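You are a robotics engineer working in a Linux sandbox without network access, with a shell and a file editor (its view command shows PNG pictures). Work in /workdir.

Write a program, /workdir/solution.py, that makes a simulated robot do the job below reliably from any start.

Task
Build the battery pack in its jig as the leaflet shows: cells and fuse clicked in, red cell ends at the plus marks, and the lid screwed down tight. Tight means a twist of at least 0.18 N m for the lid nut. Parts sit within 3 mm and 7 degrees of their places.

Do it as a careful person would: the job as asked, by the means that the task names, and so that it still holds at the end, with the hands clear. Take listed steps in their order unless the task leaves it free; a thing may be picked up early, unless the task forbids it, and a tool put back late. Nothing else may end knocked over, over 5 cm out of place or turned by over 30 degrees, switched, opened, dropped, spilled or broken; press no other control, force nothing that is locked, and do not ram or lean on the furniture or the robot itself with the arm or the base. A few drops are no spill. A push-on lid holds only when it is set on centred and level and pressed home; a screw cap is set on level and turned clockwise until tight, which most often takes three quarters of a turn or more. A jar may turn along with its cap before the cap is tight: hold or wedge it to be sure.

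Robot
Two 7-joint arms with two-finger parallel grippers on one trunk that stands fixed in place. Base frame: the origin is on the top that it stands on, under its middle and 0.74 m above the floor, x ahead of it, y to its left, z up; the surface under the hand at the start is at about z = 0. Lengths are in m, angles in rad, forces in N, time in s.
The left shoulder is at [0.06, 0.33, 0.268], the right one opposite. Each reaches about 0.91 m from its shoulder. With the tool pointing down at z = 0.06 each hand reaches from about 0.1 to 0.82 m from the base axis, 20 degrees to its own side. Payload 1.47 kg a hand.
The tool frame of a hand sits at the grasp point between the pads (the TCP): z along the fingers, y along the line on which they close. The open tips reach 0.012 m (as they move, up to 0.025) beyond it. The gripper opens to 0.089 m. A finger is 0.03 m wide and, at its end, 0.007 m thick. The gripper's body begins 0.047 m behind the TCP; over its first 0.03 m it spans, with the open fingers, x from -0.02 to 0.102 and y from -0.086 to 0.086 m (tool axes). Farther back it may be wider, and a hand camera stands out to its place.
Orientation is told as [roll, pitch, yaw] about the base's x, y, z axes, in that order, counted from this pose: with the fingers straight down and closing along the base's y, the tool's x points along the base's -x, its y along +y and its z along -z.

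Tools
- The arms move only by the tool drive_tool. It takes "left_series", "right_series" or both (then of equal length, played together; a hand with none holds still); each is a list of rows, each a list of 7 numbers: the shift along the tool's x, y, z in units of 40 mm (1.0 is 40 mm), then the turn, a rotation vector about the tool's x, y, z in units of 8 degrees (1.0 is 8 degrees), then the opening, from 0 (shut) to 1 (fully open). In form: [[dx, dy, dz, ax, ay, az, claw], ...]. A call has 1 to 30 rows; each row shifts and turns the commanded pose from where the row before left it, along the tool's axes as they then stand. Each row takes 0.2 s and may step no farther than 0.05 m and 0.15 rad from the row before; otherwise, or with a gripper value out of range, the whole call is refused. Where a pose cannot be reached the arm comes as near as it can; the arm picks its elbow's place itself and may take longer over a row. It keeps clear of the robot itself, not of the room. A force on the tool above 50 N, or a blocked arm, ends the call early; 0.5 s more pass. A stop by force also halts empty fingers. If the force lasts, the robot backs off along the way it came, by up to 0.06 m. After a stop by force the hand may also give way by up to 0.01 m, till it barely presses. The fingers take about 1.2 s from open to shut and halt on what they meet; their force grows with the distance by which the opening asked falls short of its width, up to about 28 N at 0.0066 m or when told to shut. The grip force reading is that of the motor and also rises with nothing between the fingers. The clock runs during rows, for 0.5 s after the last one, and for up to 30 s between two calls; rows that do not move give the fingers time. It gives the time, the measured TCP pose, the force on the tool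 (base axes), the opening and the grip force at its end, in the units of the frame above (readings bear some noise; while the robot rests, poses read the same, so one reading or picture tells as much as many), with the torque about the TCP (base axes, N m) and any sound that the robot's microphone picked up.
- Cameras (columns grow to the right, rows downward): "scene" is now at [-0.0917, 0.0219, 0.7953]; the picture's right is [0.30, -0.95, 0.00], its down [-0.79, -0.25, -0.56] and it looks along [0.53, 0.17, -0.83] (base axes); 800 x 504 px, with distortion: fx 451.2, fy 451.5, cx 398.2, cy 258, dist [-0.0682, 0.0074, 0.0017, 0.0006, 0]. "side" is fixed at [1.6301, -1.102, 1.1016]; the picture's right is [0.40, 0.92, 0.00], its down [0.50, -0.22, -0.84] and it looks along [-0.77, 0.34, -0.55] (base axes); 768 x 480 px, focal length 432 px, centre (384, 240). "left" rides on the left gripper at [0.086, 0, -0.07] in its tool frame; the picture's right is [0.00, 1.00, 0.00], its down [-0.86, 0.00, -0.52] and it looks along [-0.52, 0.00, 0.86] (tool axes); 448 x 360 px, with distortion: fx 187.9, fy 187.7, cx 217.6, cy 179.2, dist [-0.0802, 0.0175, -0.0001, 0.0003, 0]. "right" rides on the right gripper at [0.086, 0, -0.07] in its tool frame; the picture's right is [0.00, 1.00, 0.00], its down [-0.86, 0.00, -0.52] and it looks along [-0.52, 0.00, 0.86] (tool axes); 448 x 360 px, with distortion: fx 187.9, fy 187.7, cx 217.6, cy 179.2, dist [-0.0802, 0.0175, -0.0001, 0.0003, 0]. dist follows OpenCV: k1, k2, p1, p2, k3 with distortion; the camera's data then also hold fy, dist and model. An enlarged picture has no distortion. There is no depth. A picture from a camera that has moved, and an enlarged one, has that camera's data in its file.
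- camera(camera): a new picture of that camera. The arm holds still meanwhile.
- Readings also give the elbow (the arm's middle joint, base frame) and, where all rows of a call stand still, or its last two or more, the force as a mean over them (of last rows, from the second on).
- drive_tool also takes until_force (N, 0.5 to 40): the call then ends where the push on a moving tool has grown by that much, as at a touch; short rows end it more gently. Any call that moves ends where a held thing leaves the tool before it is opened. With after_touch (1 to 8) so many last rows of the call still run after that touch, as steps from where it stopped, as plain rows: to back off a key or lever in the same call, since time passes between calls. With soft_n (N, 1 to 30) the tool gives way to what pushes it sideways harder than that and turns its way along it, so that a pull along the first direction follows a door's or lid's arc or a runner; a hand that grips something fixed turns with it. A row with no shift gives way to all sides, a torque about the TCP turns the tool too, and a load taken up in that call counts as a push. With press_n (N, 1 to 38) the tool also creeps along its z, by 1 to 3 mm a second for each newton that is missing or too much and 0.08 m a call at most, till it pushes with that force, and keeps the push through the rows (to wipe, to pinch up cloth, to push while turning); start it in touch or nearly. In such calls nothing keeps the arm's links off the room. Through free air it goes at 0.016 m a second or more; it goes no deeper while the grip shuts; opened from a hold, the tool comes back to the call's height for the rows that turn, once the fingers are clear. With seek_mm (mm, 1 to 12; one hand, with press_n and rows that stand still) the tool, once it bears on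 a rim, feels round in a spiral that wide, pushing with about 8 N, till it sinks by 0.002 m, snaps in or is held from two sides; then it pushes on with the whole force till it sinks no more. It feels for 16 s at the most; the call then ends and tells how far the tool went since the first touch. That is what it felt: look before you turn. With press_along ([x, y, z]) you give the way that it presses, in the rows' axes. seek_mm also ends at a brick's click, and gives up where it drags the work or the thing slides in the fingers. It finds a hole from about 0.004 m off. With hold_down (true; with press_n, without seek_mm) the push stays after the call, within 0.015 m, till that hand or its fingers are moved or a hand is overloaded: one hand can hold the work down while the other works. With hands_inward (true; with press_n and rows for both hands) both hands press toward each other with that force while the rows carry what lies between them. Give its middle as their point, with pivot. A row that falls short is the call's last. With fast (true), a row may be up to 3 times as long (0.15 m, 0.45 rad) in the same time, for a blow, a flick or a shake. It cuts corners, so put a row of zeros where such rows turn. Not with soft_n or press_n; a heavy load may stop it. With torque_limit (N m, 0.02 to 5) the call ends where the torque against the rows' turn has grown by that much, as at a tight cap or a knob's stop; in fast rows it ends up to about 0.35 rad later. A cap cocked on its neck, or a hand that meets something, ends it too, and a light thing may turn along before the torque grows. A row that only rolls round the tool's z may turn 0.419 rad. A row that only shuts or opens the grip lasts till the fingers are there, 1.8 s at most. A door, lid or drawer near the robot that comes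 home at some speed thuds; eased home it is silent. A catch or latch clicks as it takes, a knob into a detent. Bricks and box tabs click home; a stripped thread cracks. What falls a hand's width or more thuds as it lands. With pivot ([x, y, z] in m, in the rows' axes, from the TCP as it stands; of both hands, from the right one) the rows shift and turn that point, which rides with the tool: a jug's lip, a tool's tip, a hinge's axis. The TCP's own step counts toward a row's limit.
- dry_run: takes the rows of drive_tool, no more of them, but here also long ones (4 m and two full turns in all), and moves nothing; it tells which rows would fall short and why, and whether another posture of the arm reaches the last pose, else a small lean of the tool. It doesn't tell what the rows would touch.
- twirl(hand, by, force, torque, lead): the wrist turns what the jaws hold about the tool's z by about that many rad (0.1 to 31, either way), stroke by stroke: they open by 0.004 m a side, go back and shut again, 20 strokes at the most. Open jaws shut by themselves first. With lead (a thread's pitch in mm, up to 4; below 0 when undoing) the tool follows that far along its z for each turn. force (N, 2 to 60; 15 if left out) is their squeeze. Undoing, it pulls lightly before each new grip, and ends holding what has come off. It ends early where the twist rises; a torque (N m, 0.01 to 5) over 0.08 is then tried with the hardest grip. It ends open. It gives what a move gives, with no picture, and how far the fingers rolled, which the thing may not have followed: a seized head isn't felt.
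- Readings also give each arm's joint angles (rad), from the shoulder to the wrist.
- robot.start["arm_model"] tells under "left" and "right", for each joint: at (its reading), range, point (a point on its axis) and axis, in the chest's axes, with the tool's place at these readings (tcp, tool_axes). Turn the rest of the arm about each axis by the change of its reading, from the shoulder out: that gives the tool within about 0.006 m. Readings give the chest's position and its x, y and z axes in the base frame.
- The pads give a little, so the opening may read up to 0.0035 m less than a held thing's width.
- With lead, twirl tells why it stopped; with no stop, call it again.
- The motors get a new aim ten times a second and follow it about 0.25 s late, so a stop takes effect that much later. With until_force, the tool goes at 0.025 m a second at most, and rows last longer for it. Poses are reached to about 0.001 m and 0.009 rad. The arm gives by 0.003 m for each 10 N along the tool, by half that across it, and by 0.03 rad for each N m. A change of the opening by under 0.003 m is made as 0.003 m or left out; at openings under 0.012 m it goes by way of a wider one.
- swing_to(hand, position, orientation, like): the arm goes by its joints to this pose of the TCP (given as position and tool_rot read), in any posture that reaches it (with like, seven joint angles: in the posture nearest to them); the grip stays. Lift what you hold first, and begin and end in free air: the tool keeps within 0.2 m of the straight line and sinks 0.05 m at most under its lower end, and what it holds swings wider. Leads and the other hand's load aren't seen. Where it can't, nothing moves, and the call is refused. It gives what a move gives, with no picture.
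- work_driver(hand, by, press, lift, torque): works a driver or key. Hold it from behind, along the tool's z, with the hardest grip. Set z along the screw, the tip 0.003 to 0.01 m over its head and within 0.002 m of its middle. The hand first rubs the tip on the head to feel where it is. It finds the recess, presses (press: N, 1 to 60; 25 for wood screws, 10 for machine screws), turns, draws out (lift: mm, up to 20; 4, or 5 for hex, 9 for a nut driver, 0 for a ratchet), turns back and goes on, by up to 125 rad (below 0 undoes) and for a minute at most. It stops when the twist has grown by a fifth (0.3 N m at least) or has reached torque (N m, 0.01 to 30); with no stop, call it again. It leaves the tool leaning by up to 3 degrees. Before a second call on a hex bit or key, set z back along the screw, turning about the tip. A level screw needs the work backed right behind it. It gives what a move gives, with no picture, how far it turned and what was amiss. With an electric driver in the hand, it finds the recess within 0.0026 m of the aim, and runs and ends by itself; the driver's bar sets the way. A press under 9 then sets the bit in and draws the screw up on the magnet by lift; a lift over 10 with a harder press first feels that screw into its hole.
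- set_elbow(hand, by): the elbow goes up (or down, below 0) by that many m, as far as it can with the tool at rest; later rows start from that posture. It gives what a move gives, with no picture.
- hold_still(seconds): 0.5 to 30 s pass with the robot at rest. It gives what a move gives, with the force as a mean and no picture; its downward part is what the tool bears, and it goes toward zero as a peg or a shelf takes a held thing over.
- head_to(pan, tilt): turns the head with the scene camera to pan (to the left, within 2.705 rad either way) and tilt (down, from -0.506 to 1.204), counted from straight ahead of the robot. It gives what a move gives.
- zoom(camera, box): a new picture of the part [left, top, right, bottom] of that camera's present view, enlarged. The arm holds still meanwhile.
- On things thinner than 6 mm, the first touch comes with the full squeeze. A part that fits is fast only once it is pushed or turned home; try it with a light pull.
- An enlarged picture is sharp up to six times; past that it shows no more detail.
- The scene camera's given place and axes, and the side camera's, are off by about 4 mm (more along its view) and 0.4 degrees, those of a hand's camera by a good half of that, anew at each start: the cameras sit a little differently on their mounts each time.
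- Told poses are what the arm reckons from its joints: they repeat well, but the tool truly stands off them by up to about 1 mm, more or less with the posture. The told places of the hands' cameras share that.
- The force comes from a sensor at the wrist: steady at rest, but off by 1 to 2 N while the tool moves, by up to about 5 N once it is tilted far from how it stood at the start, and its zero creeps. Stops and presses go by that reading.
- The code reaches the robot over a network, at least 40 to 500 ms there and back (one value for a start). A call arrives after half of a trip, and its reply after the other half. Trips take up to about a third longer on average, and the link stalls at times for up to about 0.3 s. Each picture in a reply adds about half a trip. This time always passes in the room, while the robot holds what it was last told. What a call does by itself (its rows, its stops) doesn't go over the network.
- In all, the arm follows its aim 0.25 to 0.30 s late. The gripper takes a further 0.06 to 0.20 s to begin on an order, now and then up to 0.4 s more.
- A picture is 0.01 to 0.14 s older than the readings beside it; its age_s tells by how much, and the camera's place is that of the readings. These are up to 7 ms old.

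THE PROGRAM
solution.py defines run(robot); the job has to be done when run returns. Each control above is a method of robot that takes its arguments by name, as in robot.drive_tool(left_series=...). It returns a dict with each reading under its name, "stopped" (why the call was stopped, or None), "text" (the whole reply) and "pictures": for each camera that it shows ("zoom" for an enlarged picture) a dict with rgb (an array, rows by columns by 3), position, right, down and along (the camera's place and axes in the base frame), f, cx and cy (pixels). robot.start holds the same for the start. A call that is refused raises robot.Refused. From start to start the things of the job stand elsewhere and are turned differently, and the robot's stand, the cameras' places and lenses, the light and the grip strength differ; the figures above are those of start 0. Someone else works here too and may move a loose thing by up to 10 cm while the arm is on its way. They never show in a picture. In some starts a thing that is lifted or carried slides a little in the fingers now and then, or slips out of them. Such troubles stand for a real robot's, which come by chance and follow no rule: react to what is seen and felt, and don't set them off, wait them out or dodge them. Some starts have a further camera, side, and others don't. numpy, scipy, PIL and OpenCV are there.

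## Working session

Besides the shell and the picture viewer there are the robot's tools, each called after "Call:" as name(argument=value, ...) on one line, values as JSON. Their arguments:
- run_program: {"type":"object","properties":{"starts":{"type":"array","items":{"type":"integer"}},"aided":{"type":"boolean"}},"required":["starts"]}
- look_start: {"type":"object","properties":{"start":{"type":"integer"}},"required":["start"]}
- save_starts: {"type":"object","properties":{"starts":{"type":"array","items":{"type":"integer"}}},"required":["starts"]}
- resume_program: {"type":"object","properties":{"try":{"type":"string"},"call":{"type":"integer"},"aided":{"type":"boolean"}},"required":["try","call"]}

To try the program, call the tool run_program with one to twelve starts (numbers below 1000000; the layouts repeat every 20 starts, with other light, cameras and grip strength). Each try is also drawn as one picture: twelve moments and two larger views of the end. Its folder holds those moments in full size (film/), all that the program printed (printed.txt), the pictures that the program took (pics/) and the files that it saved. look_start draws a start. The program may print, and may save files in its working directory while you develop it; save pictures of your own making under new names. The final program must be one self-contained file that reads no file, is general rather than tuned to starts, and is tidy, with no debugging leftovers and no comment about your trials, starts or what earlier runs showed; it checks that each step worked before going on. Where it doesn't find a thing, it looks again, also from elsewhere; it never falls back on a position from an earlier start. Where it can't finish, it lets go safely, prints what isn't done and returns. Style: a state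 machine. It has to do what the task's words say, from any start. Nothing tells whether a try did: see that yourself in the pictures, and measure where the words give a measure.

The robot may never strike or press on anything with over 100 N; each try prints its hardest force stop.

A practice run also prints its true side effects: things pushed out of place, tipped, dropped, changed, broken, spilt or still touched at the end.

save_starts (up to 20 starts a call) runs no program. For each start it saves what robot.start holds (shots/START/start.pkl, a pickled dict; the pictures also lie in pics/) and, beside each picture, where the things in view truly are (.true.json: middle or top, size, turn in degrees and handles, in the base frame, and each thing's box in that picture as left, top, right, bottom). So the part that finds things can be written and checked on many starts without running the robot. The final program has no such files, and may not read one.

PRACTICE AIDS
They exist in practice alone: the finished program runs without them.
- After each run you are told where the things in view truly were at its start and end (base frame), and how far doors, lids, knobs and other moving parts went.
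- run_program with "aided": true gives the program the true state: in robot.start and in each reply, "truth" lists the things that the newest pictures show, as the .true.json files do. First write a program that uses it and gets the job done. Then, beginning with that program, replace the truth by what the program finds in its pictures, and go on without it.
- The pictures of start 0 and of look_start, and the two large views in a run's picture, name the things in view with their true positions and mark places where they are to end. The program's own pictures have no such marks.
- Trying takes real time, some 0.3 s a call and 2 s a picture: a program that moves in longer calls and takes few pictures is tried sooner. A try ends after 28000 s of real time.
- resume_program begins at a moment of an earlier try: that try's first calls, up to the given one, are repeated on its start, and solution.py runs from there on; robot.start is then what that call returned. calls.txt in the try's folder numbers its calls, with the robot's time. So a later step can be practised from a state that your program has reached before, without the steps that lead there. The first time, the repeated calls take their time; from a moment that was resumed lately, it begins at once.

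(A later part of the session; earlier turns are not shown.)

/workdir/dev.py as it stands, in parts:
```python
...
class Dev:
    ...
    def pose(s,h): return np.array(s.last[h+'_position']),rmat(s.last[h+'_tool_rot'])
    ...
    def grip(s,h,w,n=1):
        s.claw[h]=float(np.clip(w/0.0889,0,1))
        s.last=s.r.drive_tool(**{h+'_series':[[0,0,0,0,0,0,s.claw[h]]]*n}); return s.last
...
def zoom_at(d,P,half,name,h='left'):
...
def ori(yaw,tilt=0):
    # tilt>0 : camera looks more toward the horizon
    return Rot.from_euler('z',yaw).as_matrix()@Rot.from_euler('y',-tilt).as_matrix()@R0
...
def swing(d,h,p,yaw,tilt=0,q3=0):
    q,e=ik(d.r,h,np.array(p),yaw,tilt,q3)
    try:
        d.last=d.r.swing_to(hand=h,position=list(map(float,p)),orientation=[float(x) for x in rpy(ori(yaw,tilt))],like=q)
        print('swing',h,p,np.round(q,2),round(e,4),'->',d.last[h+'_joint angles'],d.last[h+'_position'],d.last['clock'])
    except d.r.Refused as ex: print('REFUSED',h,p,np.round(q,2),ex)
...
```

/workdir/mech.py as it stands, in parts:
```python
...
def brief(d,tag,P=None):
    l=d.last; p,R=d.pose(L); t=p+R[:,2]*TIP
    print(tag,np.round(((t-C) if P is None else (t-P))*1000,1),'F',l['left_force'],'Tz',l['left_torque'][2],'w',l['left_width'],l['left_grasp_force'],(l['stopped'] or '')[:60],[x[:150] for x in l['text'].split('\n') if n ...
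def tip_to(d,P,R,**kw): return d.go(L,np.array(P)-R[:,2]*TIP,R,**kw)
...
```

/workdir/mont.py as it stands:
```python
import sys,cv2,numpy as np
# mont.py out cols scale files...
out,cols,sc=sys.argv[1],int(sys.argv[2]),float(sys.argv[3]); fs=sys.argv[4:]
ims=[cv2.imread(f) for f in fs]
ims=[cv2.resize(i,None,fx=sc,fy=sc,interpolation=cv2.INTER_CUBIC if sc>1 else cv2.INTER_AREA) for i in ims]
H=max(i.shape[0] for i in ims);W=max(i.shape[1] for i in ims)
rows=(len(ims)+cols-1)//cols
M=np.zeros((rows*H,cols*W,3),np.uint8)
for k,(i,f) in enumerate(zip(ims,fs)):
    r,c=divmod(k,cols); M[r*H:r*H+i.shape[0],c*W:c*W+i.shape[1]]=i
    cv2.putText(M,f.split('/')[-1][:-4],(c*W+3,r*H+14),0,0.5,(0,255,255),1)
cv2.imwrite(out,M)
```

View /workdir/start0/pics/000_scene.png

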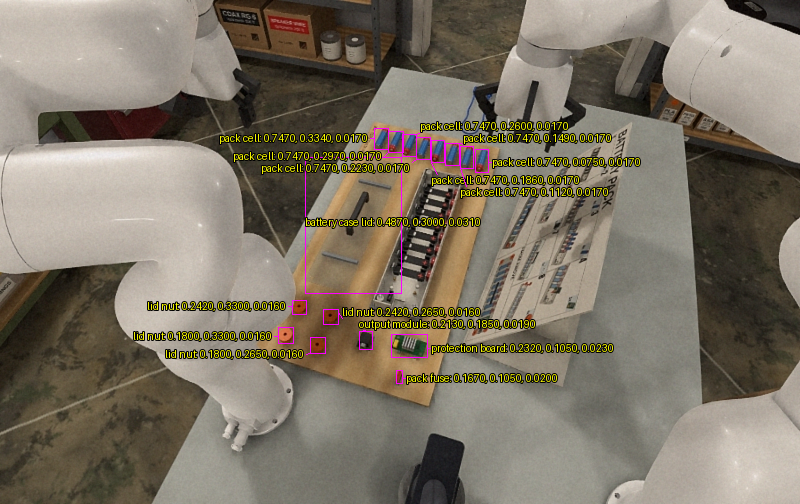

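```bash
cd /workdir && ls runs runs/010_start0 runs/010_start0/out runs/009_start0/out runs/006_start0/out && cat runs/010_start0/printed.txt | cut -c1-200 | tail -70; cat solution.py; cat shots/0/pics/*scene*.true.json | head -c 3000
```

```text
runs:
002_start1
003_start0
004_start0
005_start0
006_start0
007_start0
008_start0
009_start0
010_start0
011_start0
012_start0
013_start1
013_start2
013_start3

runs/006_start0/out:
v00_0.pkl
v00_0.png
v00_1.pkl
v00_1.png
v00_2.pkl
v00_2.png
v00_f.pkl
v00_f.png
v01_0.pkl
v01_0.png
v01_1.pkl
v01_1.png
v01_2.pkl
v01_2.png
v01_3.pkl
v01_3.png
v01_f.pkl
v01_f.png
v02_0.pkl
v02_0.png
v02_1.pkl
v02_1.png
v02_2.pkl
v02_2.png
v02_3.pkl
v02_3.png
v02_f.pkl
v02_f.png
v03_0.pkl
v03_0.png
v03_1.pkl
v03_1.png
v03_2.pkl
v03_2.png
v03_3.pkl
v03_3.png
v03_f.pkl
v03_f.png
v04_0.pkl
v04_0.png
v04_1.pkl
v04_1.png
v04_2.pkl
v04_2.png
v04_f.pkl
v04_f.png
v05_0.pkl
v05_0.png
v05_1.pkl
v05_1.png
v05_2.pkl
v05_2.png
v05_f.pkl
v05_f.png
v06_0.pkl
v06_0.png
v06_1.pkl
v06_1.png
v06_2.pkl
v06_2.png
v06_3.pkl
v06_3.png
v06_f.pkl
v06_f.png
v07_0.pkl
v07_0.png
v07_1.pkl
v07_1.png
v07_2.pkl
v07_2.png
v07_f.pkl
v07_f.png
v08_0.pkl
v08_0.png
v08_1.pkl
v08_1.png
v08_f.pkl
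v08_f.png

runs/009_start0/out:
board_00.pkl
board_00.png
board_01.pkl
board_01.png
board_03.pkl
board_03.png
board_04.pkl
board_04.png
board_06.pkl
board_06.png
board_07.pkl
board_07.png
cell_11.pkl
cell_11.png
cell_12.pkl
cell_12.png
cell_13.pkl
cell_13.png
fuse_00.pkl
fuse_00.png
fuse_01.pkl
fuse_01.png
fuse_03.pkl
fuse_03.png
fuse_06.pkl
fuse_06.png
handle_08.pkl
handle_08.png
handle_10.pkl
handle_10.png
handle_11.pkl
handle_11.png
handle_14.pkl
handle_14.png
handle_15.pkl
handle_15.png
holder_00.pkl
holder_00.png
holder_02.pkl
holder_02.png
holder_04.pkl
holder_04.png
holder_07.pkl
holder_07.png
lidA_08.pkl
lidA_08.png
lidA_09.pkl
lidA_09.png
lidA_10.pkl
lidA_10.png
lidA_15.pkl
lidA_15.png
lidB_11.pkl
lidB_11.png
lidB_12.pkl
lidB_12.png
lidB_13.pkl
lidB_13.png
mod_00.pkl
mod_00.png
mod_01.pkl
mod_01.png
mod_02.pkl
mod_02.png
mod_03.pkl
mod_03.png
mod_04.pkl
mod_04.png
mod_06.pkl
mod_06.png
mod_07.pkl
mod_07.png
nut_01.pkl
nut_01.png
nut_02.pkl
nut_02.png
nut_04.pkl
nut_04.png
nut_06.pkl
nut_06.png

runs/010_start0:
calls.txt
film
film.png
out
pics
printed.txt
solution.py

runs/010_start0/out:
board_a.pkl
board_a.png
board_b.pkl
board_b.png
board_c.pkl
board_c.png
fuse_a.pkl
fuse_a.png
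fuse_b.pkl
fuse_b.png
fuse_c.pkl
fuse_c.png
lid_a.pkl
lid_a.png
lid_b.pkl
lid_b.png
lid_c.pkl
lid_c.png
mod_a.pkl
mod_a.png
mod_b.pkl
mod_b.png
mod_c.pkl
mod_c.png
  shut [-0.8  0.3  0.2] F [-0.1, 0.8, 0.2] Tz 0.0 w 0.0185 27.6  
  up [ 0.   0.3 71. ] F [0.3, 0.0, -0.2] Tz -0.03 w 0.0185 28.0  
cell4 over [-0.8  0.3 20.3] F [-0.2, -0.7, 0.0] Tz -0.02 w 0.0185 27.8  
  dn [ 1.2 -0.   4.6] F [-11.5, 3.9, 29.2] Tz -0.09 w 0.018 27.6  
  open [ 0.8 -0.1  4.5] F [0.1, -0.7, 0.3] Tz -0.03 w 0.0209 0.1  
cell5 at [-0.6  0.3 -0.3] F [0.2, -0.7, -0.1] Tz 0.01 w 0.0249 0.0  
  shut [-0.1  0.9 -0.1] F [0.0, -0.3, 0.1] Tz -0.02 w 0.0185 28.1  
  up [-0.3  0.7 69.9] F [0.5, -0.4, -0.1] Tz 0.0 w 0.0185 27.6  
cell5 over [ 0.3 -0.5 20.8] F [0.8, -0.3, 0.2] Tz 0.01 w 0.0185 28.2  
  dn [ 1.  -0.7 -2.4] F [-11.2, 3.2, 31.7] Tz -0.13 w 0.0187 27.7  ['heard: snap']
  open [-0.1 -0.3 -2.4] F [-2.0, -0.4, 1.5] Tz 0.0 w 0.0216 0.2  
cell6 at [ 0.2  0.5 -0.3] F [0.1, -0.2, 0.4] Tz -0.02 w 0.0253 0.0  
  shut [ 0.2  0.6 -0.2] F [0.0, 0.0, 0.4] Tz -0.03 w 0.0185 28.1  
  up [ 0.2  0.4 69.4] F [0.2, 0.1, -0.6] Tz -0.02 w 0.0185 27.6  
cell6 over [-0.2 -0.4 19.6] F [0.5, -0.1, 0.1] Tz -0.02 w 0.0185 27.8  
  dn [ 0.7 -0.3  0. ] F [-1.3, 2.9, 9.7] Tz -0.02 w 0.0185 27.4  ['heard: snap']
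  open [ 0.3 -0.6 -0. ] F [-1.4, -0.8, 0.6] Tz -0.03 w 0.0216 0.2  
cell7 at [0.3 0.6 0.2] F [0.2, -0.2, 0.2] Tz -0.01 w 0.0249 0.1  
  shut [0.3 0.6 0.4] F [0.2, -0.5, 0.5] Tz -0.01 w 0.0185 28.5  
  up [-0.1  0.1 70.1] F [0.2, -0.1, -0.3] Tz -0.03 w 0.0185 27.9  
cell7 over [-0.4 -0.4 19.8] F [0.2, -0.6, -0.2] Tz -0.03 w 0.0185 27.9  
  dn [0.7 0.  0.7] F [-2.9, -1.0, 12.3] Tz -0.01 w 0.0185 28.0  ['heard: snap']
  open [0.  0.1 0.1] F [-1.6, -0.1, 0.5] Tz -0.01 w 0.0216 0.0  
board at [-0.1  0.5  0.1] F [0.5, 0.0, 2.8] Tz -0.05 w 0.0299 0.3  
  shut [-0.3 -0.2 -0.2] F [-0.1, -0.5, 0.0] Tz -0.03 w 0.022 28.2  
  up [-0.3  0.1 69.8] F [-0.2, -0.9, 0.1] Tz -0.04 w 0.022 28.1  
board over [-0.2 -0.1  9.9] F [0.2, -0.8, 0.4] Tz -0.04 w 0.022 27.7  
  dn [-0.4  0.2  8. ] F [-0.2, -0.7, 0.2] Tz -0.03 w 0.022 27.8  
  dn [0.2 0.1 5.7] F [0.2, -0.8, 0.4] Tz -0.03 w 0.022 27.7  
  dn [ 0.2 -0.   4.4] F [0.5, -0.4, 0.3] Tz -0.01 w 0.022 27.8  
  dn [ 0.2 -0.6  2.2] F [2.9, -0.3, 0.6] Tz 0.0 w 0.022 28.2  
  dn [ 0.3 -0.1  0. ] F [1.2, -0.9, 0.2] Tz 0.0 w 0.022 27.9  
  dn [ 0.2 -0.4 -0.7] F [-0.4, -0.1, 3.2] Tz -0.01 w 0.022 28.3  
  dn [ 0.6 -0.5 -0.8] F [-1.7, 0.3, 7.0] Tz 0.01 w 0.022 28.0  
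  dn [ 0.8 -0.5 -0.8] F [-2.7, 0.8, 13.0] Tz -0.06 w 0.022 27.9  
  open [ 0.6 -0.5 -0.5] F [-0.2, -0.6, 0.6] Tz -0.04 w 0.026 0.1  
fuse at [-0.3  0.3  0.8] F [0.2, -0.7, 0.3] Tz -0.03 w 0.0141 0.0  
  shut [-0.3  0.3  0.9] F [0.3, -0.7, 0.4] Tz -0.03 w 0.0048 26.6  
  up [-0.9  1.1 70.3] F [0.3, -0.6, 0.1] Tz -0.03 w 0.0048 25.8  
fuse over [ 0.7 -0.3 10.9] F [-0.2, -0.5, 0.1] Tz -0.03 w 0.0048 26.6  
  dn [ 1.  -0.3 10.2] F [-1.0, -0.2, 3.7] Tz -0.02 w 0.0048 26.3  
  dn [ 1.1 -0.4 10.2] F [-3.2, 0.7, 8.8] Tz -0.03 w 0.0048 26.1  
  dn [ 2.7 -1.6 10.1] F [-3.2, 0.2, 12.5] Tz -0.02 w 0.0048 26.5  
  dn [ 2.8 -1.6 10.1] F [-4.6, -0.1, 17.5] Tz -0.02 w 0.0048 26.4  
  dn [ 3.2 -1.9 10.1] F [-6.2, 0.6, 22.5] Tz -0.02 w 0.0048 25.8  
  dn [ 3.4 -2.8  9.8] F [-8.2, -0.2, 27.6] Tz -0.02 w 0.0053 26.5  
  open [ 3.5 -3.   9.7] F [0.3, -0.6, 0.5] Tz -0.02 w 0.0099 0.0  
mod at [-0.  -0.   0.5] F [-0.1, -0.6, 0.5] Tz -0.01 w 0.026 0.2  
  shut [-0.  -0.   0.6] F [0.0, -0.5, 0.4] Tz -0.02 w 0.018 27.6  
  up [-0.   0.1 70.4] F [0.2, -0.7, -0.1] Tz -0.03 w 0.018 27.9  
mod over [-0.8  0.4 10.7] F [-0.1, -0.4, 0.0] Tz -0.03 w 0.018 27.4  
  dn [-0.2  0.   9. ] F [0.2, -0.4, 0.2] Tz -0.03 w 0.018 27.6  
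  dn [-0.1  0.1  6.8] F [0.3, -0.7, 0.6] Tz -0.03 w 0.018 27.2  
  dn [ 0.3 -0.3  4.7] F [0.2, -0.7, 0.0] Tz -0.03 w 0.018 28.1  
  dn [0.1 0.  3.6] F [0.2, -0.5, 0.6] Tz -0.03 w 0.018 27.5  
  dn [ 0.2 -0.1  3.1] F [0.4, -0.6, 4.3] Tz -0.04 w 0.018 28.0  
  dn [ 0.3 -0.1  2.9] F [-3.9, 0.8, 11.3] Tz 0.08 w 0.018 27.8  
  dn [ 0.4 -0.1  2.8] F [-6.5, 1.6, 16.9] Tz 0.16 w 0.018 28.1  
  open [ 0.3 -0.1  3. ] F [0.4, -0.6, 0.4] Tz -0.04 w 0.0209 0.0  
lid at [-0.2 -0.5 -0.3] F [0.1, -0.9, 0.4] Tz -0.03 w 0.0299 0.1  
  shut [-0.2 -0.4 -0.1] F [-0.5, -0.8, 0.4] Tz -0.04 w 0.0141 28.1  
  up [-0.8 -0.1 69.5] F [0.0, -0.5, -1.3] Tz -0.04 w 0.0141 28.1  
lid over [ 0.9 -0.5 14.3] F [0.0, -0.6, -1.5] Tz -0.03 w 0.0141 28.0  
  dn [ 0.5 -0.3 12.5] F [0.0, -0.6, -0.9] Tz -0.04 w 0.0141 28.2  
  dn [ 0.7 -0.6 12.1] F [-0.1, 0.6, 2.3] Tz -0.01 w 0.0141 28.6  
  dn [ 1.1 -0.6 12. ] F [-1.1, 1.4, 6.5] Tz -0.04 w 0.0141 28.0  
  dn [ 2.5 -0.6 11.9] F [-0.3, 0.9, 8.7] Tz -0.02 w 0.0141 28.0  
  dn [ 3.7 -0.6 11.3] F [0.2, 2.5, 12.0] Tz -0.03 w 0.0141 28.1  
  dn [ 4.7 -0.9 11.3] F [0.7, 2.3, 12.9] Tz 0.0 w 0.0141 28.0  
  open [ 3.  -1.  11.1] F [0.0, -0.4, 0.4] Tz -0.03 w 0.0297 0.0  
import sys
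sys.path.insert(0,'/workdir')
from mech import *
def run(robot):
    t0=time.time()
    d=Dev(robot)
    d.swing('right',[0.40,-0.30,0.42],pi)
    d.swing(L,[0.33,0.17,0.12],-pi)
    def step(v):
        R=d.pose(L)[1]
        d.last=robot.drive_tool(left_series=[[*map(float,R.T@V(*v)/0.04),0,0,0,d.claw[L]]]); return d.pose(L)[0]
    for p0 in ([0.33,0.17,0.12],[0.6,0.15,0.12]):
      if p0[0]>0.5: d.swing(L,p0,-pi)
      c=np.zeros(3)
      for seq in [[(0,0,0)]*2,[(0,.2,0)]*6,[(0,-.2,0)]*6,[(.2,0,0)]*6,[(-.2,0,0)]*6,[(0,0,-2)]*5,[(0,.3,-1)]*3,[(0.3,-.3,-1)]*3]:
        o=[]
        for v in seq:
            c+=v; p=step(v); o.append(','.join('%.1f'%x for x in (p-p0)*1000-c))
        print(seq[0],' '.join(o))
    print(t0%10000,time.time()%10000,d.last['clock'])
{"time_s": 0.0, "things": [{"name": "protection board", "centre": [0.232, 0.105, 0.023], "size": [0.03, 0.06, 0.015], "yaw": 180.0, "tilt": 0, "foot_top_z": [0.015, 0.03], "box": [391, 334, 427, 357]}, {"name": "output module", "centre": [0.213, 0.185, 0.019], "size": [0.027, 0.018, 0.021], "yaw": -180.0, "tilt": 0, "foot_top_z": [0.008, 0.029], "box": [359, 331, 372, 349]}, {"name": "battery case lid", "centre": [0.487, 0.3, 0.031], "size": [0.372, 0.092, 0.03], "yaw": -180.0, "tilt": 0, "foot_top_z": [0.016, 0.046], "box": [305, 157, 401, 293]}, {"name": "pack cell", "centre": [0.747, 0.334, 0.017], "size": [0.018, 0.065, 0.018], "yaw": -90.0, "tilt": 3, "foot_top_z": [0.008, 0.027], "box": [374, 128, 388, 149]}, {"name": "pack cell", "centre": [0.747, 0.297, 0.017], "size": [0.018, 0.065, 0.018], "yaw": 90.0, "tilt": 3, "foot_top_z": [0.008, 0.027], "box": [388, 131, 403, 152]}, {"name": "pack cell", "centre": [0.747, 0.26, 0.017], "size": [0.018, 0.065, 0.018], "yaw": 90.0, "tilt": 3, "foot_top_z": [0.008, 0.027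], "box": [402, 134, 416, 156]}, {"name": "pack cell", "centre": [0.747, 0.223, 0.017], "size": [0.018, 0.065, 0.018], "yaw": -90.0, "tilt": 3, "foot_top_z": [0.008, 0.027], "box": [416, 137, 430, 159]}, {"name": "pack cell", "centre": [0.747, 0.186, 0.017], "size": [0.018, 0.065, 0.018], "yaw": 90.0, "tilt": 3, "foot_top_z": [0.008, 0.027], "box": [431, 140, 444, 162]}, {"name": "pack cell", "centre": [0.747, 0.149, 0.017], "size": [0.018, 0.065, 0.018], "yaw": -90.0, "tilt": 3, "foot_top_z": [0.008, 0.027], "box": [445, 143, 459, 165]}, {"name": "pack cell", "centre": [0.747, 0.112, 0.017], "size": [0.018, 0.065, 0.018], "yaw": -90.0, "tilt": 3, "foot_top_z": [0.008, 0.027], "box": [460, 146, 473, 168]}, {"name": "pack cell", "centre": [0.747, 0.075, 0.017], "size": [0.018, 0.065, 0.018], "yaw": 90.0, "tilt": 3, "foot_top_z": [0.008, 0.027], "box": [475, 149, 488, 172]}, {"name": "pack fuse", "centre": [0.167, 0.105, 0.02], "size": [0.019, 0.005, 0.02], "yaw": -180.0, "tilt": 0, "foot_top_z": [0.01, 0.03], "box": [396, 370, 402, 383]}, {"name": "lid nut", "centre": [0.242, 0.33, 0.016], "size": [0.026, 0.026, 0.015], "yaw": -180.0, "tilt": 0, "foot_top_z": [0.008, 0.023], "box": [292, 300, 306, 314]}, {"name": "lid nut", "centre": [0.18, 0.33, 0.016], "size": [0.026, 0.026, 0.015], "yaw": -180.0, "tilt": 0, "foot_top_z": [0.008, 0.023], "box": [278, 327, 293, 343]}, {"name": "lid nut", "centre": [0.242, 0.265, 0.016], "size": [0.026, 0.026, 0.015], "yaw": -180.0, "tilt": 0, "foot_top_z": [0.008, 0.023], "box": [323, 309, 338, 324]}, {"name": "lid nut", "centre": [0.18, 0.265, 0.016], "size": [0.026, 0.026, 0.015], "yaw": -180.0, "tilt": 0, "foot_top_z": [0.008, 0.023], "box": [310, 337, 325, 353]}]}
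```

```bash
cd /workdir && python3 mont.py tmp/m.png 4 1 runs/006_start0/out/v0{0,1,2,3,4,5,6,7}_f.png runs/010_start0/out/{board_a,fuse_a,mod_a,lid_a}.png; cat runs/010_start0/calls.txt | tail -5; ls runs/007_start0/out runs/004_start0/out runs/011_start0/out | grep png | tr '\n' ' '
```

```text
291 447.6 s drive_tool
292 449.8 s drive_tool
293 451.4 s drive_tool
294 452.7 s drive_tool
295 453.0 s zoom
c0.png c1.png c2.png c3.png c4.png c5.png c6.png c7.png d0.png d1.png d2.png d3.png d4.png l1.png z0.png z1.png z2.png z3.png z4.png z5.png z6.png z7.png z8.png f0.005.png f0.018.png f0.026.png f0.05.png f0.0889.png f0.png fz0.005.png fz0.018.png fz0.026.png fz0.05.png fz0.0889.png fz0.png p0.png p1.png p2.png p3.png p4.png p5.png p6.png h0.png h12.png h9.png hend.png r0.png r1.png r2.png s12.png s9.png 
```

View /workdir/tmp/m.png

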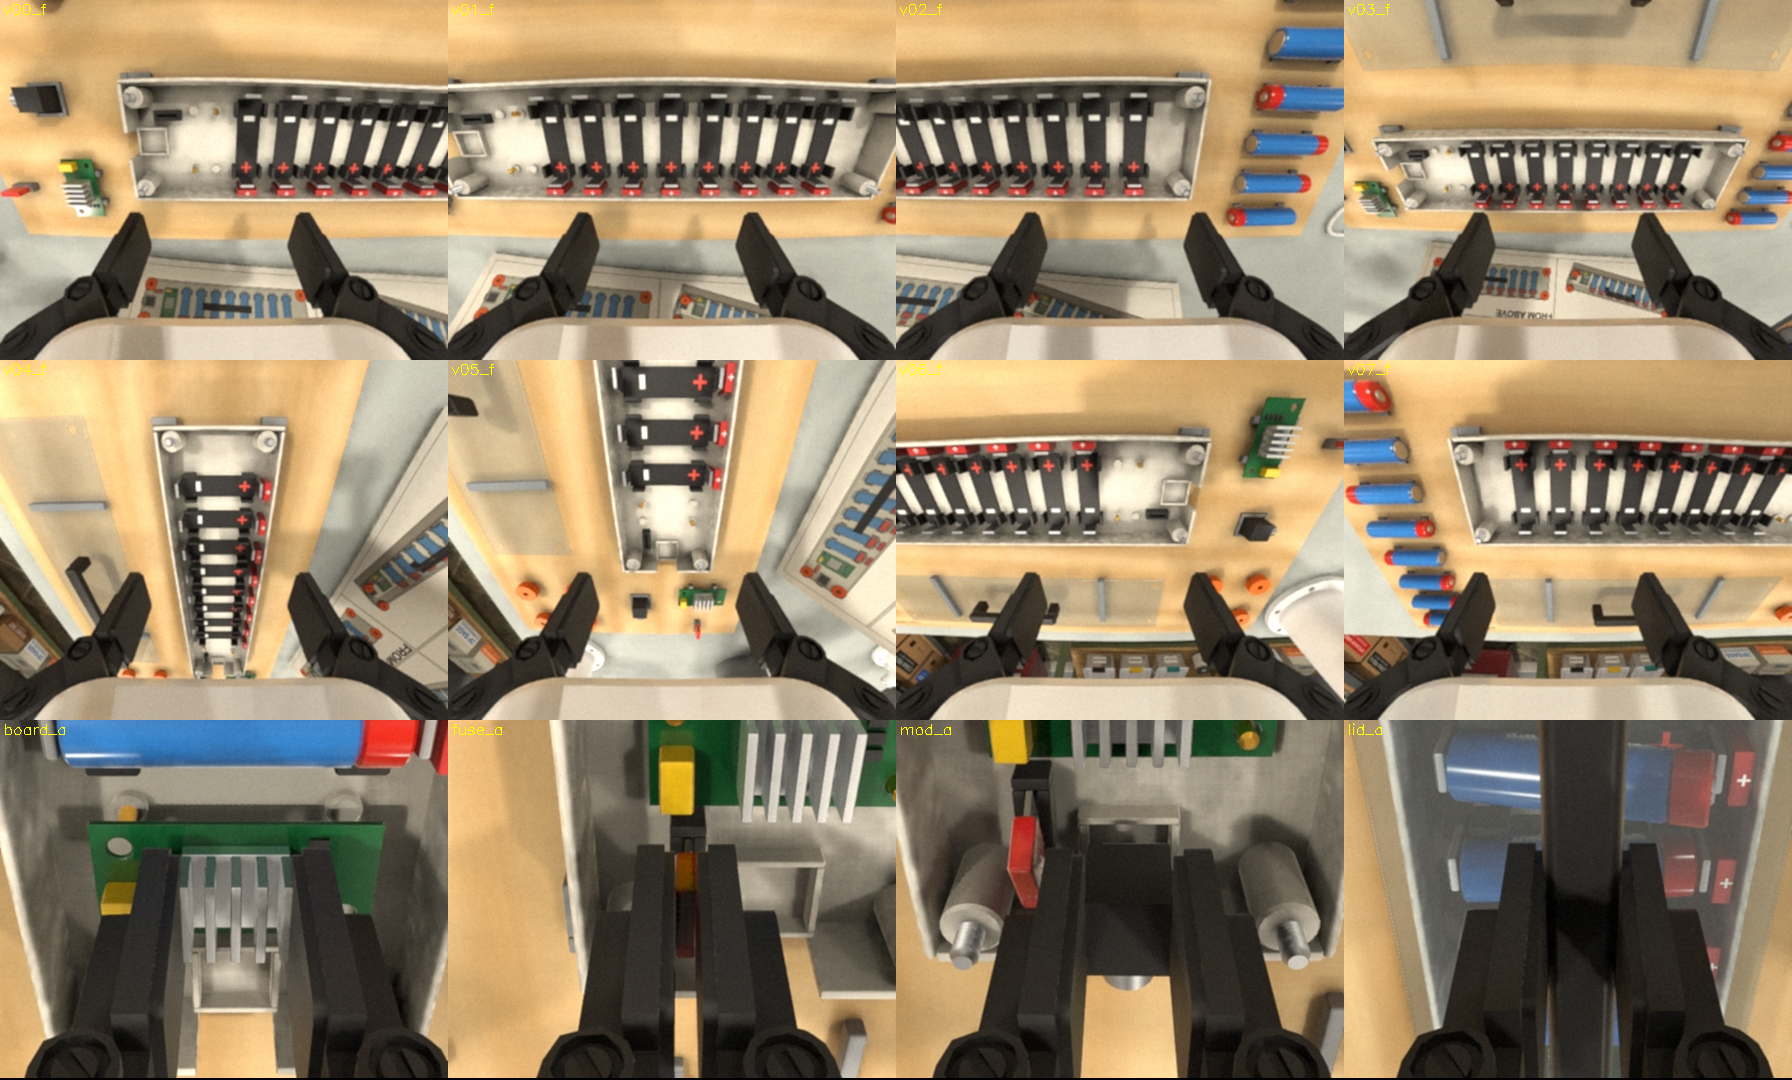

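```bash
cd /workdir && cat > mech2.py <<'EOF'
import sys,os,time
sys.path.insert(0,'/workdir')
from dev import *
L='left'; pi=np.pi
C=np.array([0.4773,0.1503,0.0083]); TIP=0.025
def V(*a): return np.array(a)*1e-3
class A(Dev):
    def __init__(s,r):
        super().__init__(r); s.sync()
    def sync(s): s.ap,s.aR=s.pose(L)
    def tip(s): p,R=s.pose(L); return p+R[:,2]*TIP
    def sw(s,P,yaw,tilt=0):
        R=ori(yaw,tilt); s.swing(L,np.array(P)-R[:,2]*TIP,yaw,tilt); s.ap,s.aR=np.array(P)-R[:,2]*TIP,R
    def mv(s,P,R=None,w=None,step=0.04,**kw):
        if R is None: R=s.aR
        p=np.array(P)-R[:,2]*TIP
        rv=Rot.from_matrix(s.aR.T@R).as_rotvec()
        n=int(max(1,np.ceil(np.linalg.norm(p-s.ap)/step-1e-6),np.ceil(np.linalg.norm(rv)/0.13)))
        if w is not None: s.claw[L]=w/0.0889
        out=[];Rc=s.aR
        for i in range(n):
            out.append([float(x) for x in [*(Rc.T@((p-s.ap)/n)/0.04),*(rv/n/np.radians(8)),s.claw[L]]])
            Rc=Rc@Rot.from_rotvec(rv/n).as_matrix()
        s.ap,s.aR=p,R
        for i in range(0,n,30):
            s.last=s.r.drive_tool(left_series=out[i:i+30],**kw)
            if s.last['stopped']: s.sync(); break
    def atip(s): return s.ap+s.aR[:,2]*TIP
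    def by(s,v,**kw): s.mv(s.atip()+v,**kw)
    def settle(s,P,tol=0.0003,n=6):
        for i in range(n):
            e=P-s.tip(); e[2]=0
            if np.linalg.norm(e)<tol: break
            s.by(e*0.6)
        return i
    def b(s,tag,P):
        l=s.last
        print(tag,np.round((s.tip()-P)*1000,1),'aim',np.round((s.atip()-P)*1000,1),'F',l['left_force'],'T',l['left_torque'],'w',l['left_width'],l['left_grasp_force'],(l['stopped'] or '')[:90],[x[:250] for x in l['text'].split('\n') if not x.startswith(('left','right','chest','clock','head','stopped'))] or '')
    def pick(s,P,R,w,name):
        s.mv(P+V(0,0,60),R,w); s.mv(P+V(0,0,12)); s.settle(P); s.mv(P,step=0.004); s.b(name+' at',P)
        s.grip(L,0); e=s.tip()-P; s.b('  shut',P)
        s.by(V(0,0,15),step=0.004); s.by(V(0,0,55),step=0.02)
        return e
    def put(s,P,R,name,above,fmax=12,dz=0.002):
        s.mv(P+V(0,0,60),R); s.mv(P+V(0,0,above+4)); s.mv(P+V(0,0,above)); n=s.settle(P); s.b(name+f' over {n}',P)
        for i in range(20):
            e=(P-s.tip())*0.4; e[2]=-dz
            if s.last['left_force'][2]>3: e[:2]=0
            s.by(e,step=0.001); s.b('  dn',P)
            if s.last['left_force'][2]>fmax or 'heard' in s.last['text']: break
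    def release(s,P,dw,name):
        s.by(V(0,0,max(0,s.last['left_force'][2]-2)*0.3))
        s.grip(L,s.last['left_width']+dw); s.b('  open',P); s.by(V(0,0,20),step=0.005); s.by(V(0,0,40),step=0.02)
        s.zoom_at(P,0.05,name+'_c')
EOF
cat > solution.py <<'EOF'
import sys
sys.path.insert(0,'/workdir')
from mech2 import *
def run(robot):
    d=A(robot)
    d.swing('right',[0.40,-0.30,0.42],pi)
    d.sw([0.25,0.15,0.10],-pi)
    R=ori(-pi)
    e=d.pick(V(232.2,105.3,8.3+22.2-7),R,0.030,'board')
    P=C+V(-128,-0.3,23.4-7); d.put(P,R,'board',10,8); d.release(P,0.004,'board')
    e=d.pick(V(167.3+4.5,105.3,8.3+21.4-7),R,0.014,'fuse')
    P=C+V(-157+4.5,21.8-0.7,25.5-7)+e*[1,0,1]; d.put(P,R,'fuse',12,28); d.release(P,0.004,'fuse')
    e=d.pick(V(217.1+6,185.2,8.3+21.2-6),R,0.026,'mod')
    P=C+V(-171+6,-0.3,25.7-6)+e*[1,0,1]; d.put(P,R,'mod',10,8); d.release(P,0.0035,'mod')
    d.mv(V(400,250,120))
    e=d.pick(V(487.3,300.3,46-12),R,0.030,'lid')
    P=C+V(0,0,56.5-12)+e*[1,0,1]; d.put(P,R,'lid',14,8); d.release(P,0.012,'lid')
    d.mv(V(300,250,120))
    e=d.pick(V(242.3,265.3,8.3+15-9),R,0.040,'nut')
    d.by(V(0,0,20))
    P=C+V(-176,34,29.5+6); d.put(P,R,'nut',10,5,0.001)
    d.zoom_at(P,0.04,'nut_b')
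    for i in range(3):
        d.last=robot.twirl(hand=L,by=6.0,force=20,torque=0.25,lead=1.0); d.b('twirl',P); print(d.last['left_tool_rot'],d.last['clock'],d.last['left_joint angles'])
        d.zoom_at(P,0.04,f'nut_t{i}')
        if 'rose' in d.last['text'] or d.last['stopped']: break
    d.sync(); d.by(V(0,0,60),w=0.04)
EOF
```

```text
(no output)
```

Call:
run_program(starts=[0])

```text
start 0: the program ran to its end; ended at 270 s after 152 calls; force stops 0; side effects: none; picture: runs/014_start0/film.png
truly, at the start (base frame, m): protection board middle [0.232, 0.105, 0.023], turned 180.0 degrees; output module middle [0.213, 0.185, 0.019], turned -180.0 degrees; battery case lid middle [0.487, 0.3, 0.031], turned -180.0 degrees; pack cell middle [0.747, 0.334, 0.017], turned -90.0 degrees; pack cell middle [0.747, 0.297, 0.017], turned 90.0 degrees; pack cell middle [0.747, 0.26, 0.017], turned 90.0 degrees; pack cell middle [0.747, 0.223, 0.017], turned -90.0 degrees; pack cell middle [0.747, 0.186, 0.017], turned 90.0 degrees; pack cell middle [0.747, 0.149, 0.017], turned -90.0 degrees; pack cell middle [0.747, 0.112, 0.017], turned -90.0 degrees; pack cell middle [0.747, 0.075, 0.017], turned 90.0 degrees; pack fuse middle [0.167, 0.105, 0.02], turned -180.0 degrees; lid nut middle [0.242, 0.33, 0.016], turned -180.0 degrees; lid nut middle [0.18, 0.33, 0.016], turned -180.0 degrees; lid nut middle [0.242, 0.265, 0.016], turned -180.0 degrees; lid nut middle [0.18, 0.265, 0.016], turned -180.0 degrees
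truly, at the end (base frame, m): protection board middle [0.349, 0.15, 0.024], turned 180.0 degrees; output module middle [0.303, 0.15, 0.023], turned 180.0 degrees; battery case lid middle [0.478, 0.151, 0.05], turned 180.0 degrees; pack cell middle [0.747, 0.335, 0.017], turned -90.0 degrees; pack cell middle [0.747, 0.298, 0.017], turned 90.0 degrees; pack cell middle [0.747, 0.261, 0.017], turned 90.0 degrees; pack cell middle [0.747, 0.224, 0.017], turned -90.0 degrees; pack cell middle [0.747, 0.187, 0.017], turned 90.0 degrees; pack cell middle [0.747, 0.15, 0.017], turned -90.0 degrees; pack cell middle [0.747, 0.113, 0.017], turned -90.0 degrees; pack cell middle [0.747, 0.076, 0.017], turned 90.0 degrees; pack fuse middle [0.321, 0.172, 0.024], turned 180.0 degrees; lid nut middle [0.242, 0.33, 0.016], turned 180.0 degrees; lid nut middle [0.18, 0.33, 0.016], turned 180.0 degrees; lid nut middle [0.301, 0.185, 0.047], turned -131.0 degrees; lid nut middle [0.18, 0.265, 0.016], turned 180.0 degrees
.4, -0.7, -1.1] T [0.1, 0.08, 0.0] w 0.0141 27.6  
  dn [ 0.1 -0.2  8.2] aim [ 0.4 -0.6 10. ] F [0.3, -0.7, -0.9] T [0.09, 0.07, 0.0] w 0.0141 28.2  
  dn [ 0.2 -0.1  6.8] aim [ 0.4 -0.5  8. ] F [-0.1, -0.6, -1.1] T [0.08, -0.01, 0.0] w 0.0141 28.5  
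  dn [-0.2 -0.2  4.3] aim [ 0.3 -0.4  6. ] F [0.3, -0.6, -1.4] T [0.07, 0.04, 0.01] w 0.0141 28.0  
  dn [ 0.1 -0.1  1.9] aim [ 0.4 -0.4  4. ] F [0.4, -0.6, -1.2] T [0.07, 0.06, 0.01] w 0.0141 27.5  
  dn [ 0.5 -0.3  0.3] aim [ 0.4 -0.3  2. ] F [0.3, -0.8, -0.5] T [0.07, -0.09, 0.01] w 0.0141 27.6  
  dn [ 0.6 -0.3  0.3] aim [ 0.2 -0.2 -0. ] F [1.2, -1.0, 4.0] T [0.1, 0.18, -0.06] w 0.0141 27.9  
  dn [ 1.  -0.4  0.3] aim [ 0.2 -0.2 -2. ] F [-0.5, -0.4, 8.6] T [0.13, 0.31, -0.06] w 0.0141 27.9  
  open [ 0.6 -0.1  0.2] aim [ 0.2 -0.2 -0. ] F [-0.1, -0.5, 0.2] T [0.1, -0.02, -0.01] w 0.026 0.0  
nut at [-0.8  0.4 -1.9] aim [0. 0. 0.] F [0.0, -0.2, 0.3] T [0.04, -0.01, -0.01] w 0.04 0.0  
  shut [-0.8  0.3 -1.8] aim [0. 0. 0.] F [-0.1, -0.3, 0.4] T [0.03, -0.01, -0.02] w 0.026 28.0  
nut over 2 [-0.3  0.1  8.1] aim [ 0.4 -0.2 10. ] F [0.3, -0.1, 0.3] T [0.02, 0.05, -0.02] w 0.026 28.4  
  dn [ 0.  -0.8  7.3] aim [ 0.5 -0.3  9. ] F [0.2, -0.4, 0.2] T [0.06, 0.03, -0.01] w 0.026 27.8  
  dn [0.7 0.5 6.1] aim [0.4 0.  8. ] F [0.0, -0.6, 0.2] T [0.09, 0.0, -0.01] w 0.026 27.6  
  dn [-0.4 -0.1  4.5] aim [ 0.1 -0.2  7. ] F [0.0, -0.5, -0.6] T [-0.01, -0.03, -0.01] w 0.026 27.6  
  dn [-0.1  0.1  3.7] aim [ 0.3 -0.1  6. ] F [-0.1, -0.7, 0.1] T [0.04, -0.01, -0.03] w 0.026 27.6  
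  dn [-0.1  0.1  3.7] aim [ 0.3 -0.2  5. ] F [0.0, -0.6, 0.1] T [0.04, 0.02, -0.02] w 0.026 27.6  
  dn [-0.2  0.2  2.4] aim [ 0.3 -0.2  4. ] F [-0.2, -0.6, 0.3] T [0.12, 0.02, -0.02] w 0.026 27.9  
  dn [-0.2  0.2  2.4] aim [ 0.4 -0.3  3. ] F [-2.3, 1.5, 6.5] T [0.18, 0.09, -0.03] w 0.026 27.6  
twirl [ 0.7 -0.3  1.5] aim [ 0.4 -0.3  3. ] F [0.2, -0.3, 0.2] T [0.04, 0.03, -0.02] w 0.0387 0.0  ['fingers rolled: 6.004', 'strokes: 3']
[-0.005, -0.006, 0.279] 210.1 [1.585, -0.714, -1.19, 2.833, -0.929, 0.864, -1.653]
twirl [0.1 0.3 0.1] aim [ 0.4 -0.3  3. ] F [0.5, 0.0, 0.3] T [0.0, 0.08, -0.03] w 0.0387 0.0  ['fingers rolled: 6.004', 'strokes: 3']
[-0.007, -0.002, 0.558] 238.9 [1.19, -0.421, -0.754, 2.883, -0.494, 0.625, -1.693]
twirl [ 0.4 -0.  -1. ] aim [ 0.4 -0.3  3. ] F [0.3, -0.4, 0.3] T [0.06, 0.05, -0.02] w 0.0387 0.0  ['fingers rolled: 6.004', 'strokes: 3']
[-0.021, 0.004, 0.84] 267.9 [0.901, -0.36, -0.426, 2.909, -0.262, 0.559, -1.581]
```

```bash
cd /workdir && cut -c1-170 runs/014_start0/printed.txt | head -62; tail -22 runs/014_start0/calls.txt; python3 mont.py tmp/m.png 4 1 runs/014_start0/out/{board_c,fuse_c,mod_c,lid_c,nut_b,nut_t0,nut_t1,nut_t2}.png
```

```text
swing right [0.4, -0.3, 0.42] [ 0.09 -0.41  0.    1.89  0.    1.66  0.09] 0.0 -> [0.07, -0.41, 0.012, 1.888, 0.005, 1.662, 0.08] [0.4003, -0.3003, 0.4194] 3.7
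swing left [0.25  0.15  0.125] [ 0.76 -0.6   0.    2.89  0.    0.85  0.76] 0.0 -> [0.738, -0.602, 0.021, 2.892, 0.019, 0.853, 0.74] [0.2496, 0.15, 0.1249] 6.8
board at [0.6 0.3 0.6] aim [0. 0. 0.] F [0.2, -0.4, 1.1] T [0.08, 0.02, 0.0] w 0.0299 0.0  
  shut [0.6 0.4 1. ] aim [0. 0. 0.] F [0.0, -0.1, 1.7] T [0.09, 0.0, 0.0] w 0.022 28.0  
board over 0 [0.1 0.2 9.6] aim [ 0.  0. 10.] F [0.0, -0.6, -0.3] T [0.09, 0.01, 0.0] w 0.022 27.8  
  dn [0.3 0.3 7.8] aim [-0.  -0.1  8. ] F [-0.3, -0.6, -0.2] T [0.1, -0.05, 0.0] w 0.022 28.1  
  dn [0.2 0.1 5.3] aim [-0.2 -0.2  6. ] F [-0.2, -0.1, -0.1] T [0.03, -0.01, 0.0] w 0.022 27.9  
  dn [0.3 0.2 3.1] aim [-0.2 -0.2  4. ] F [-0.2, -0.8, -0.1] T [0.13, -0.03, 0.0] w 0.022 28.3  
  dn [0.4 0.1 1.7] aim [-0.4 -0.3  2. ] F [0.0, -0.5, -0.1] T [0.07, 0.01, 0.0] w 0.022 27.6  
  dn [ 0.4 -0.2  0.7] aim [-0.5 -0.4 -0. ] F [-0.3, -0.6, 2.4] T [0.13, 0.02, 0.0] w 0.022 27.8  
  dn [ 0.4 -0.2  0.7] aim [-0.7 -0.3 -2. ] F [0.0, -0.3, 6.8] T [0.16, 0.12, 0.02] w 0.022 27.5  
  dn [ 0.4 -0.2  0.7] aim [-0.7 -0.3 -4. ] F [-2.3, 0.5, 11.9] T [0.14, 0.18, -0.04] w 0.022 27.8  
  open [0.1 0.  0.6] aim [-0.7 -0.3 -1. ] F [-0.1, -0.4, 0.1] T [0.07, -0.01, 0.0] w 0.026 0.0  
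fuse at [ 0.2  0.1 -0.4] aim [0. 0. 0.] F [0.4, -0.5, -0.1] T [0.08, 0.07, 0.0] w 0.0141 0.0  
  shut [ 0.1  0.2 -0.3] aim [0. 0. 0.] F [0.3, -0.5, -0.1] T [0.09, 0.05, 0.01] w 0.0053 26.9  
fuse over 5 [-0.2 -0.5 12. ] aim [-0.2  0.2 12. ] F [-0.2, -0.5, 0.0] T [0.09, -0.02, 0.0] w 0.0053 26.7  
  dn [0.1 0.2 9.5] aim [-0.2  0.4 10. ] F [-0.1, -0.4, 0.2] T [0.07, 0.01, 0.0] w 0.0053 26.8  
  dn [-0.1  1.1  8.4] aim [-0.2  0.4  8. ] F [0.3, -0.5, -0.1] T [0.07, 0.04, 0.0] w 0.0053 26.4  
  dn [0.3 0.7 7. ] aim [-0.2 -0.1  6. ] F [-0.3, -0.3, 2.6] T [0.09, 0.05, 0.0] w 0.0053 26.6  
  dn [0.7 0.4 6.2] aim [-0.3 -0.4  4. ] F [-0.4, 1.6, 6.9] T [0.19, 0.06, 0.0] w 0.0053 27.3  
  dn [0.8 0.2 5.8] aim [-0.3 -0.4  2. ] F [-1.4, 2.5, 9.6] T [0.18, 0.11, 0.0] w 0.0048 26.8  
  dn [ 1.1 -0.3  4.3] aim [-0.3 -0.4 -0. ] F [-3.2, 3.2, 13.5] T [0.21, 0.19, -0.01] w 0.0048 26.5  
  dn [ 1.  -0.3  3.6] aim [-0.3 -0.4 -2. ] F [-5.7, 1.2, 16.4] T [0.16, 0.27, 0.0] w 0.0048 26.3  
  dn [ 0.9 -0.5  2.7] aim [-0.3 -0.4 -4. ] F [-4.5, 2.1, 16.6] T [0.23, 0.17, 0.0] w 0.0048 25.7  
  dn [ 1.2 -0.5 -0.4] aim [-0.3 -0.4 -6. ] F [-3.1, 1.9, 14.8] T [0.13, 0.13, -0.01] w 0.0048 26.8  ['heard: snap']
  open [ 1.1 -0.2 -0.4] aim [-0.3 -0.4 -2.2] F [-0.2, 1.0, 0.2] T [0.06, 0.0, 0.01] w 0.0077 0.1  
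mod at [ 0.7  0.9 -0.3] aim [0. 0. 0.] F [0.3, -0.3, 0.3] T [0.05, 0.06, -0.01] w 0.026 0.0  
  shut [ 0.7  0.8 -0.2] aim [0. 0. 0.] F [0.4, -0.5, 0.1] T [0.05, 0.03, -0.01] w 0.018 27.9  
mod over 5 [-1.   0.1  8.9] aim [-1.  -0.7 10. ] F [0.2, -0.6, 0.0] T [0.1, 0.04, -0.02] w 0.018 27.9  
  dn [-0.2  0.5  7.9] aim [-0.6 -0.7  8. ] F [0.5, -0.7, 0.4] T [0.08, 0.07, -0.01] w 0.018 28.7  
  dn [-0.  -0.1  5.6] aim [-0.5 -0.9  6. ] F [0.3, -0.6, 0.1] T [0.03, 0.04, -0.02] w 0.018 27.6  
  dn [-0.   0.   3.4] aim [-0.5 -0.9  4. ] F [0.1, -0.5, 0.3] T [0.07, 0.03, -0.01] w 0.018 27.8  
  dn [-0.1 -0.1  2.7] aim [-0.5 -0.9  2. ] F [-0.3, 0.1, 3.0] T [0.08, 0.14, -0.01] w 0.018 28.2  
  dn [-0.  -0.3  2.6] aim [-0.5 -0.8 -0. ] F [-2.2, 1.6, 8.7] T [0.11, 0.26, -0.01] w 0.018 27.9  
  open [-0.  -0.4  2.6] aim [-0.5 -0.8  2. ] F [0.0, -0.2, 0.3] T [0.03, 0.0, -0.01] w 0.0209 0.1  
lid at [ 0.   0.4 -1.9] aim [0. 0. 0.] F [0.5, -0.5, 0.1] T [0.09, 0.07, -0.01] w 0.0299 0.0  
  shut [ 0.   0.5 -1.9] aim [0. 0. 0.] F [0.4, -0.6, 1.0] T [0.13, 0.13, 0.02] w 0.0141 27.9  
lid over 5 [-0.  -0.1 12.5] aim [ 0.5 -0.6 14. ] F [0.1, -0.4, -1.2] T [0.06, 0.03, 0.0] w 0.0141 27.9  
  dn [ 0.4  0.  10.4] aim [ 0.5 -0.6 12. ] F [0.4, -0.7, -1.1] T [0.1, 0.08, 0.0] w 0.0141 27.6  
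  dn [ 0.1 -0.2  8.2] aim [ 0.4 -0.6 10. ] F [0.3, -0.7, -0.9] T [0.09, 0.07, 0.0] w 0.0141 28.2  
  dn [ 0.2 -0.1  6.8] aim [ 0.4 -0.5  8. ] F [-0.1, -0.6, -1.1] T [0.08, -0.01, 0.0] w 0.0141 28.5  
  dn [-0.2 -0.2  4.3] aim [ 0.3 -0.4  6. ] F [0.3, -0.6, -1.4] T [0.07, 0.04, 0.01] w 0.0141 28.0  
  dn [ 0.1 -0.1  1.9] aim [ 0.4 -0.4  4. ] F [0.4, -0.6, -1.2] T [0.07, 0.06, 0.01] w 0.0141 27.5  
  dn [ 0.5 -0.3  0.3] aim [ 0.4 -0.3  2. ] F [0.3, -0.8, -0.5] T [0.07, -0.09, 0.01] w 0.0141 27.6  
  dn [ 0.6 -0.3  0.3] aim [ 0.2 -0.2 -0. ] F [1.2, -1.0, 4.0] T [0.1, 0.18, -0.06] w 0.0141 27.9  
  dn [ 1.  -0.4  0.3] aim [ 0.2 -0.2 -2. ] F [-0.5, -0.4, 8.6] T [0.13, 0.31, -0.06] w 0.0141 27.9  
  open [ 0.6 -0.1  0.2] aim [ 0.2 -0.2 -0. ] F [-0.1, -0.5, 0.2] T [0.1, -0.02, -0.01] w 0.026 0.0  
nut at [-0.8  0.4 -1.9] aim [0. 0. 0.] F [0.0, -0.2, 0.3] T [0.04, -0.01, -0.01] w 0.04 0.0  
  shut [-0.8  0.3 -1.8] aim [0. 0. 0.] F [-0.1, -0.3, 0.4] T [0.03, -0.01, -0.02] w 0.026 28.0  
nut over 2 [-0.3  0.1  8.1] aim [ 0.4 -0.2 10. ] F [0.3, -0.1, 0.3] T [0.02, 0.05, -0.02] w 0.026 28.4  
  dn [ 0.  -0.8  7.3] aim [ 0.5 -0.3  9. ] F [0.2, -0.4, 0.2] T [0.06, 0.03, -0.01] w 0.026 27.8  
  dn [0.7 0.5 6.1] aim [0.4 0.  8. ] F [0.0, -0.6, 0.2] T [0.09, 0.0, -0.01] w 0.026 27.6  
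  dn [-0.4 -0.1  4.5] aim [ 0.1 -0.2  7. ] F [0.0, -0.5, -0.6] T [-0.01, -0.03, -0.01] w 0.026 27.6  
  dn [-0.1  0.1  3.7] aim [ 0.3 -0.1  6. ] F [-0.1, -0.7, 0.1] T [0.04, -0.01, -0.03] w 0.026 27.6  
  dn [-0.1  0.1  3.7] aim [ 0.3 -0.2  5. ] F [0.0, -0.6, 0.1] T [0.04, 0.02, -0.02] w 0.026 27.6  
  dn [-0.2  0.2  2.4] aim [ 0.3 -0.2  4. ] F [-0.2, -0.6, 0.3] T [0.12, 0.02, -0.02] w 0.026 27.9  
  dn [-0.2  0.2  2.4] aim [ 0.4 -0.3  3. ] F [-2.3, 1.5, 6.5] T [0.18, 0.09, -0.03] w 0.026 27.6  
twirl [ 0.7 -0.3  1.5] aim [ 0.4 -0.3  3. ] F [0.2, -0.3, 0.2] T [0.04, 0.03, -0.02] w 0.0387 0.0  ['fingers rolled: 6.004', 'strokes: 3']
[-0.005, -0.006, 0.279] 210.1 [1.585, -0.714, -1.19, 2.833, -0.929, 0.864, -1.653]
twirl [0.1 0.3 0.1] aim [ 0.4 -0.3  3. ] F [0.5, 0.0, 0.3] T [0.0, 0.08, -0.03] w 0.0387 0.0  ['fingers rolled: 6.004', 'strokes: 3']
[-0.007, -0.002, 0.558] 238.9 [1.19, -0.421, -0.754, 2.883, -0.494, 0.625, -1.693]
twirl [ 0.4 -0.  -1. ] aim [ 0.4 -0.3  3. ] F [0.3, -0.4, 0.3] T [0.06, 0.05, -0.02] w 0.0387 0.0  ['fingers rolled: 6.004', 'strokes: 3']
131 175.1 s drive_tool
132 176.1 s drive_tool
133 177.6 s drive_tool
134 178.8 s drive_tool
135 179.8 s drive_tool
136 180.8 s drive_tool
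137 181.8 s drive_tool
138 183.0 s drive_tool
139 184.3 s drive_tool
140 185.5 s drive_tool
141 186.7 s drive_tool
142 187.9 s drive_tool
143 189.1 s drive_tool
144 190.5 s drive_tool
145 190.8 s zoom
146 210.1 s twirl
147 210.4 s zoom
148 238.9 s twirl
149 239.2 s zoom
150 267.9 s twirl
151 268.2 s zoom
152 269.6 s drive_tool
```

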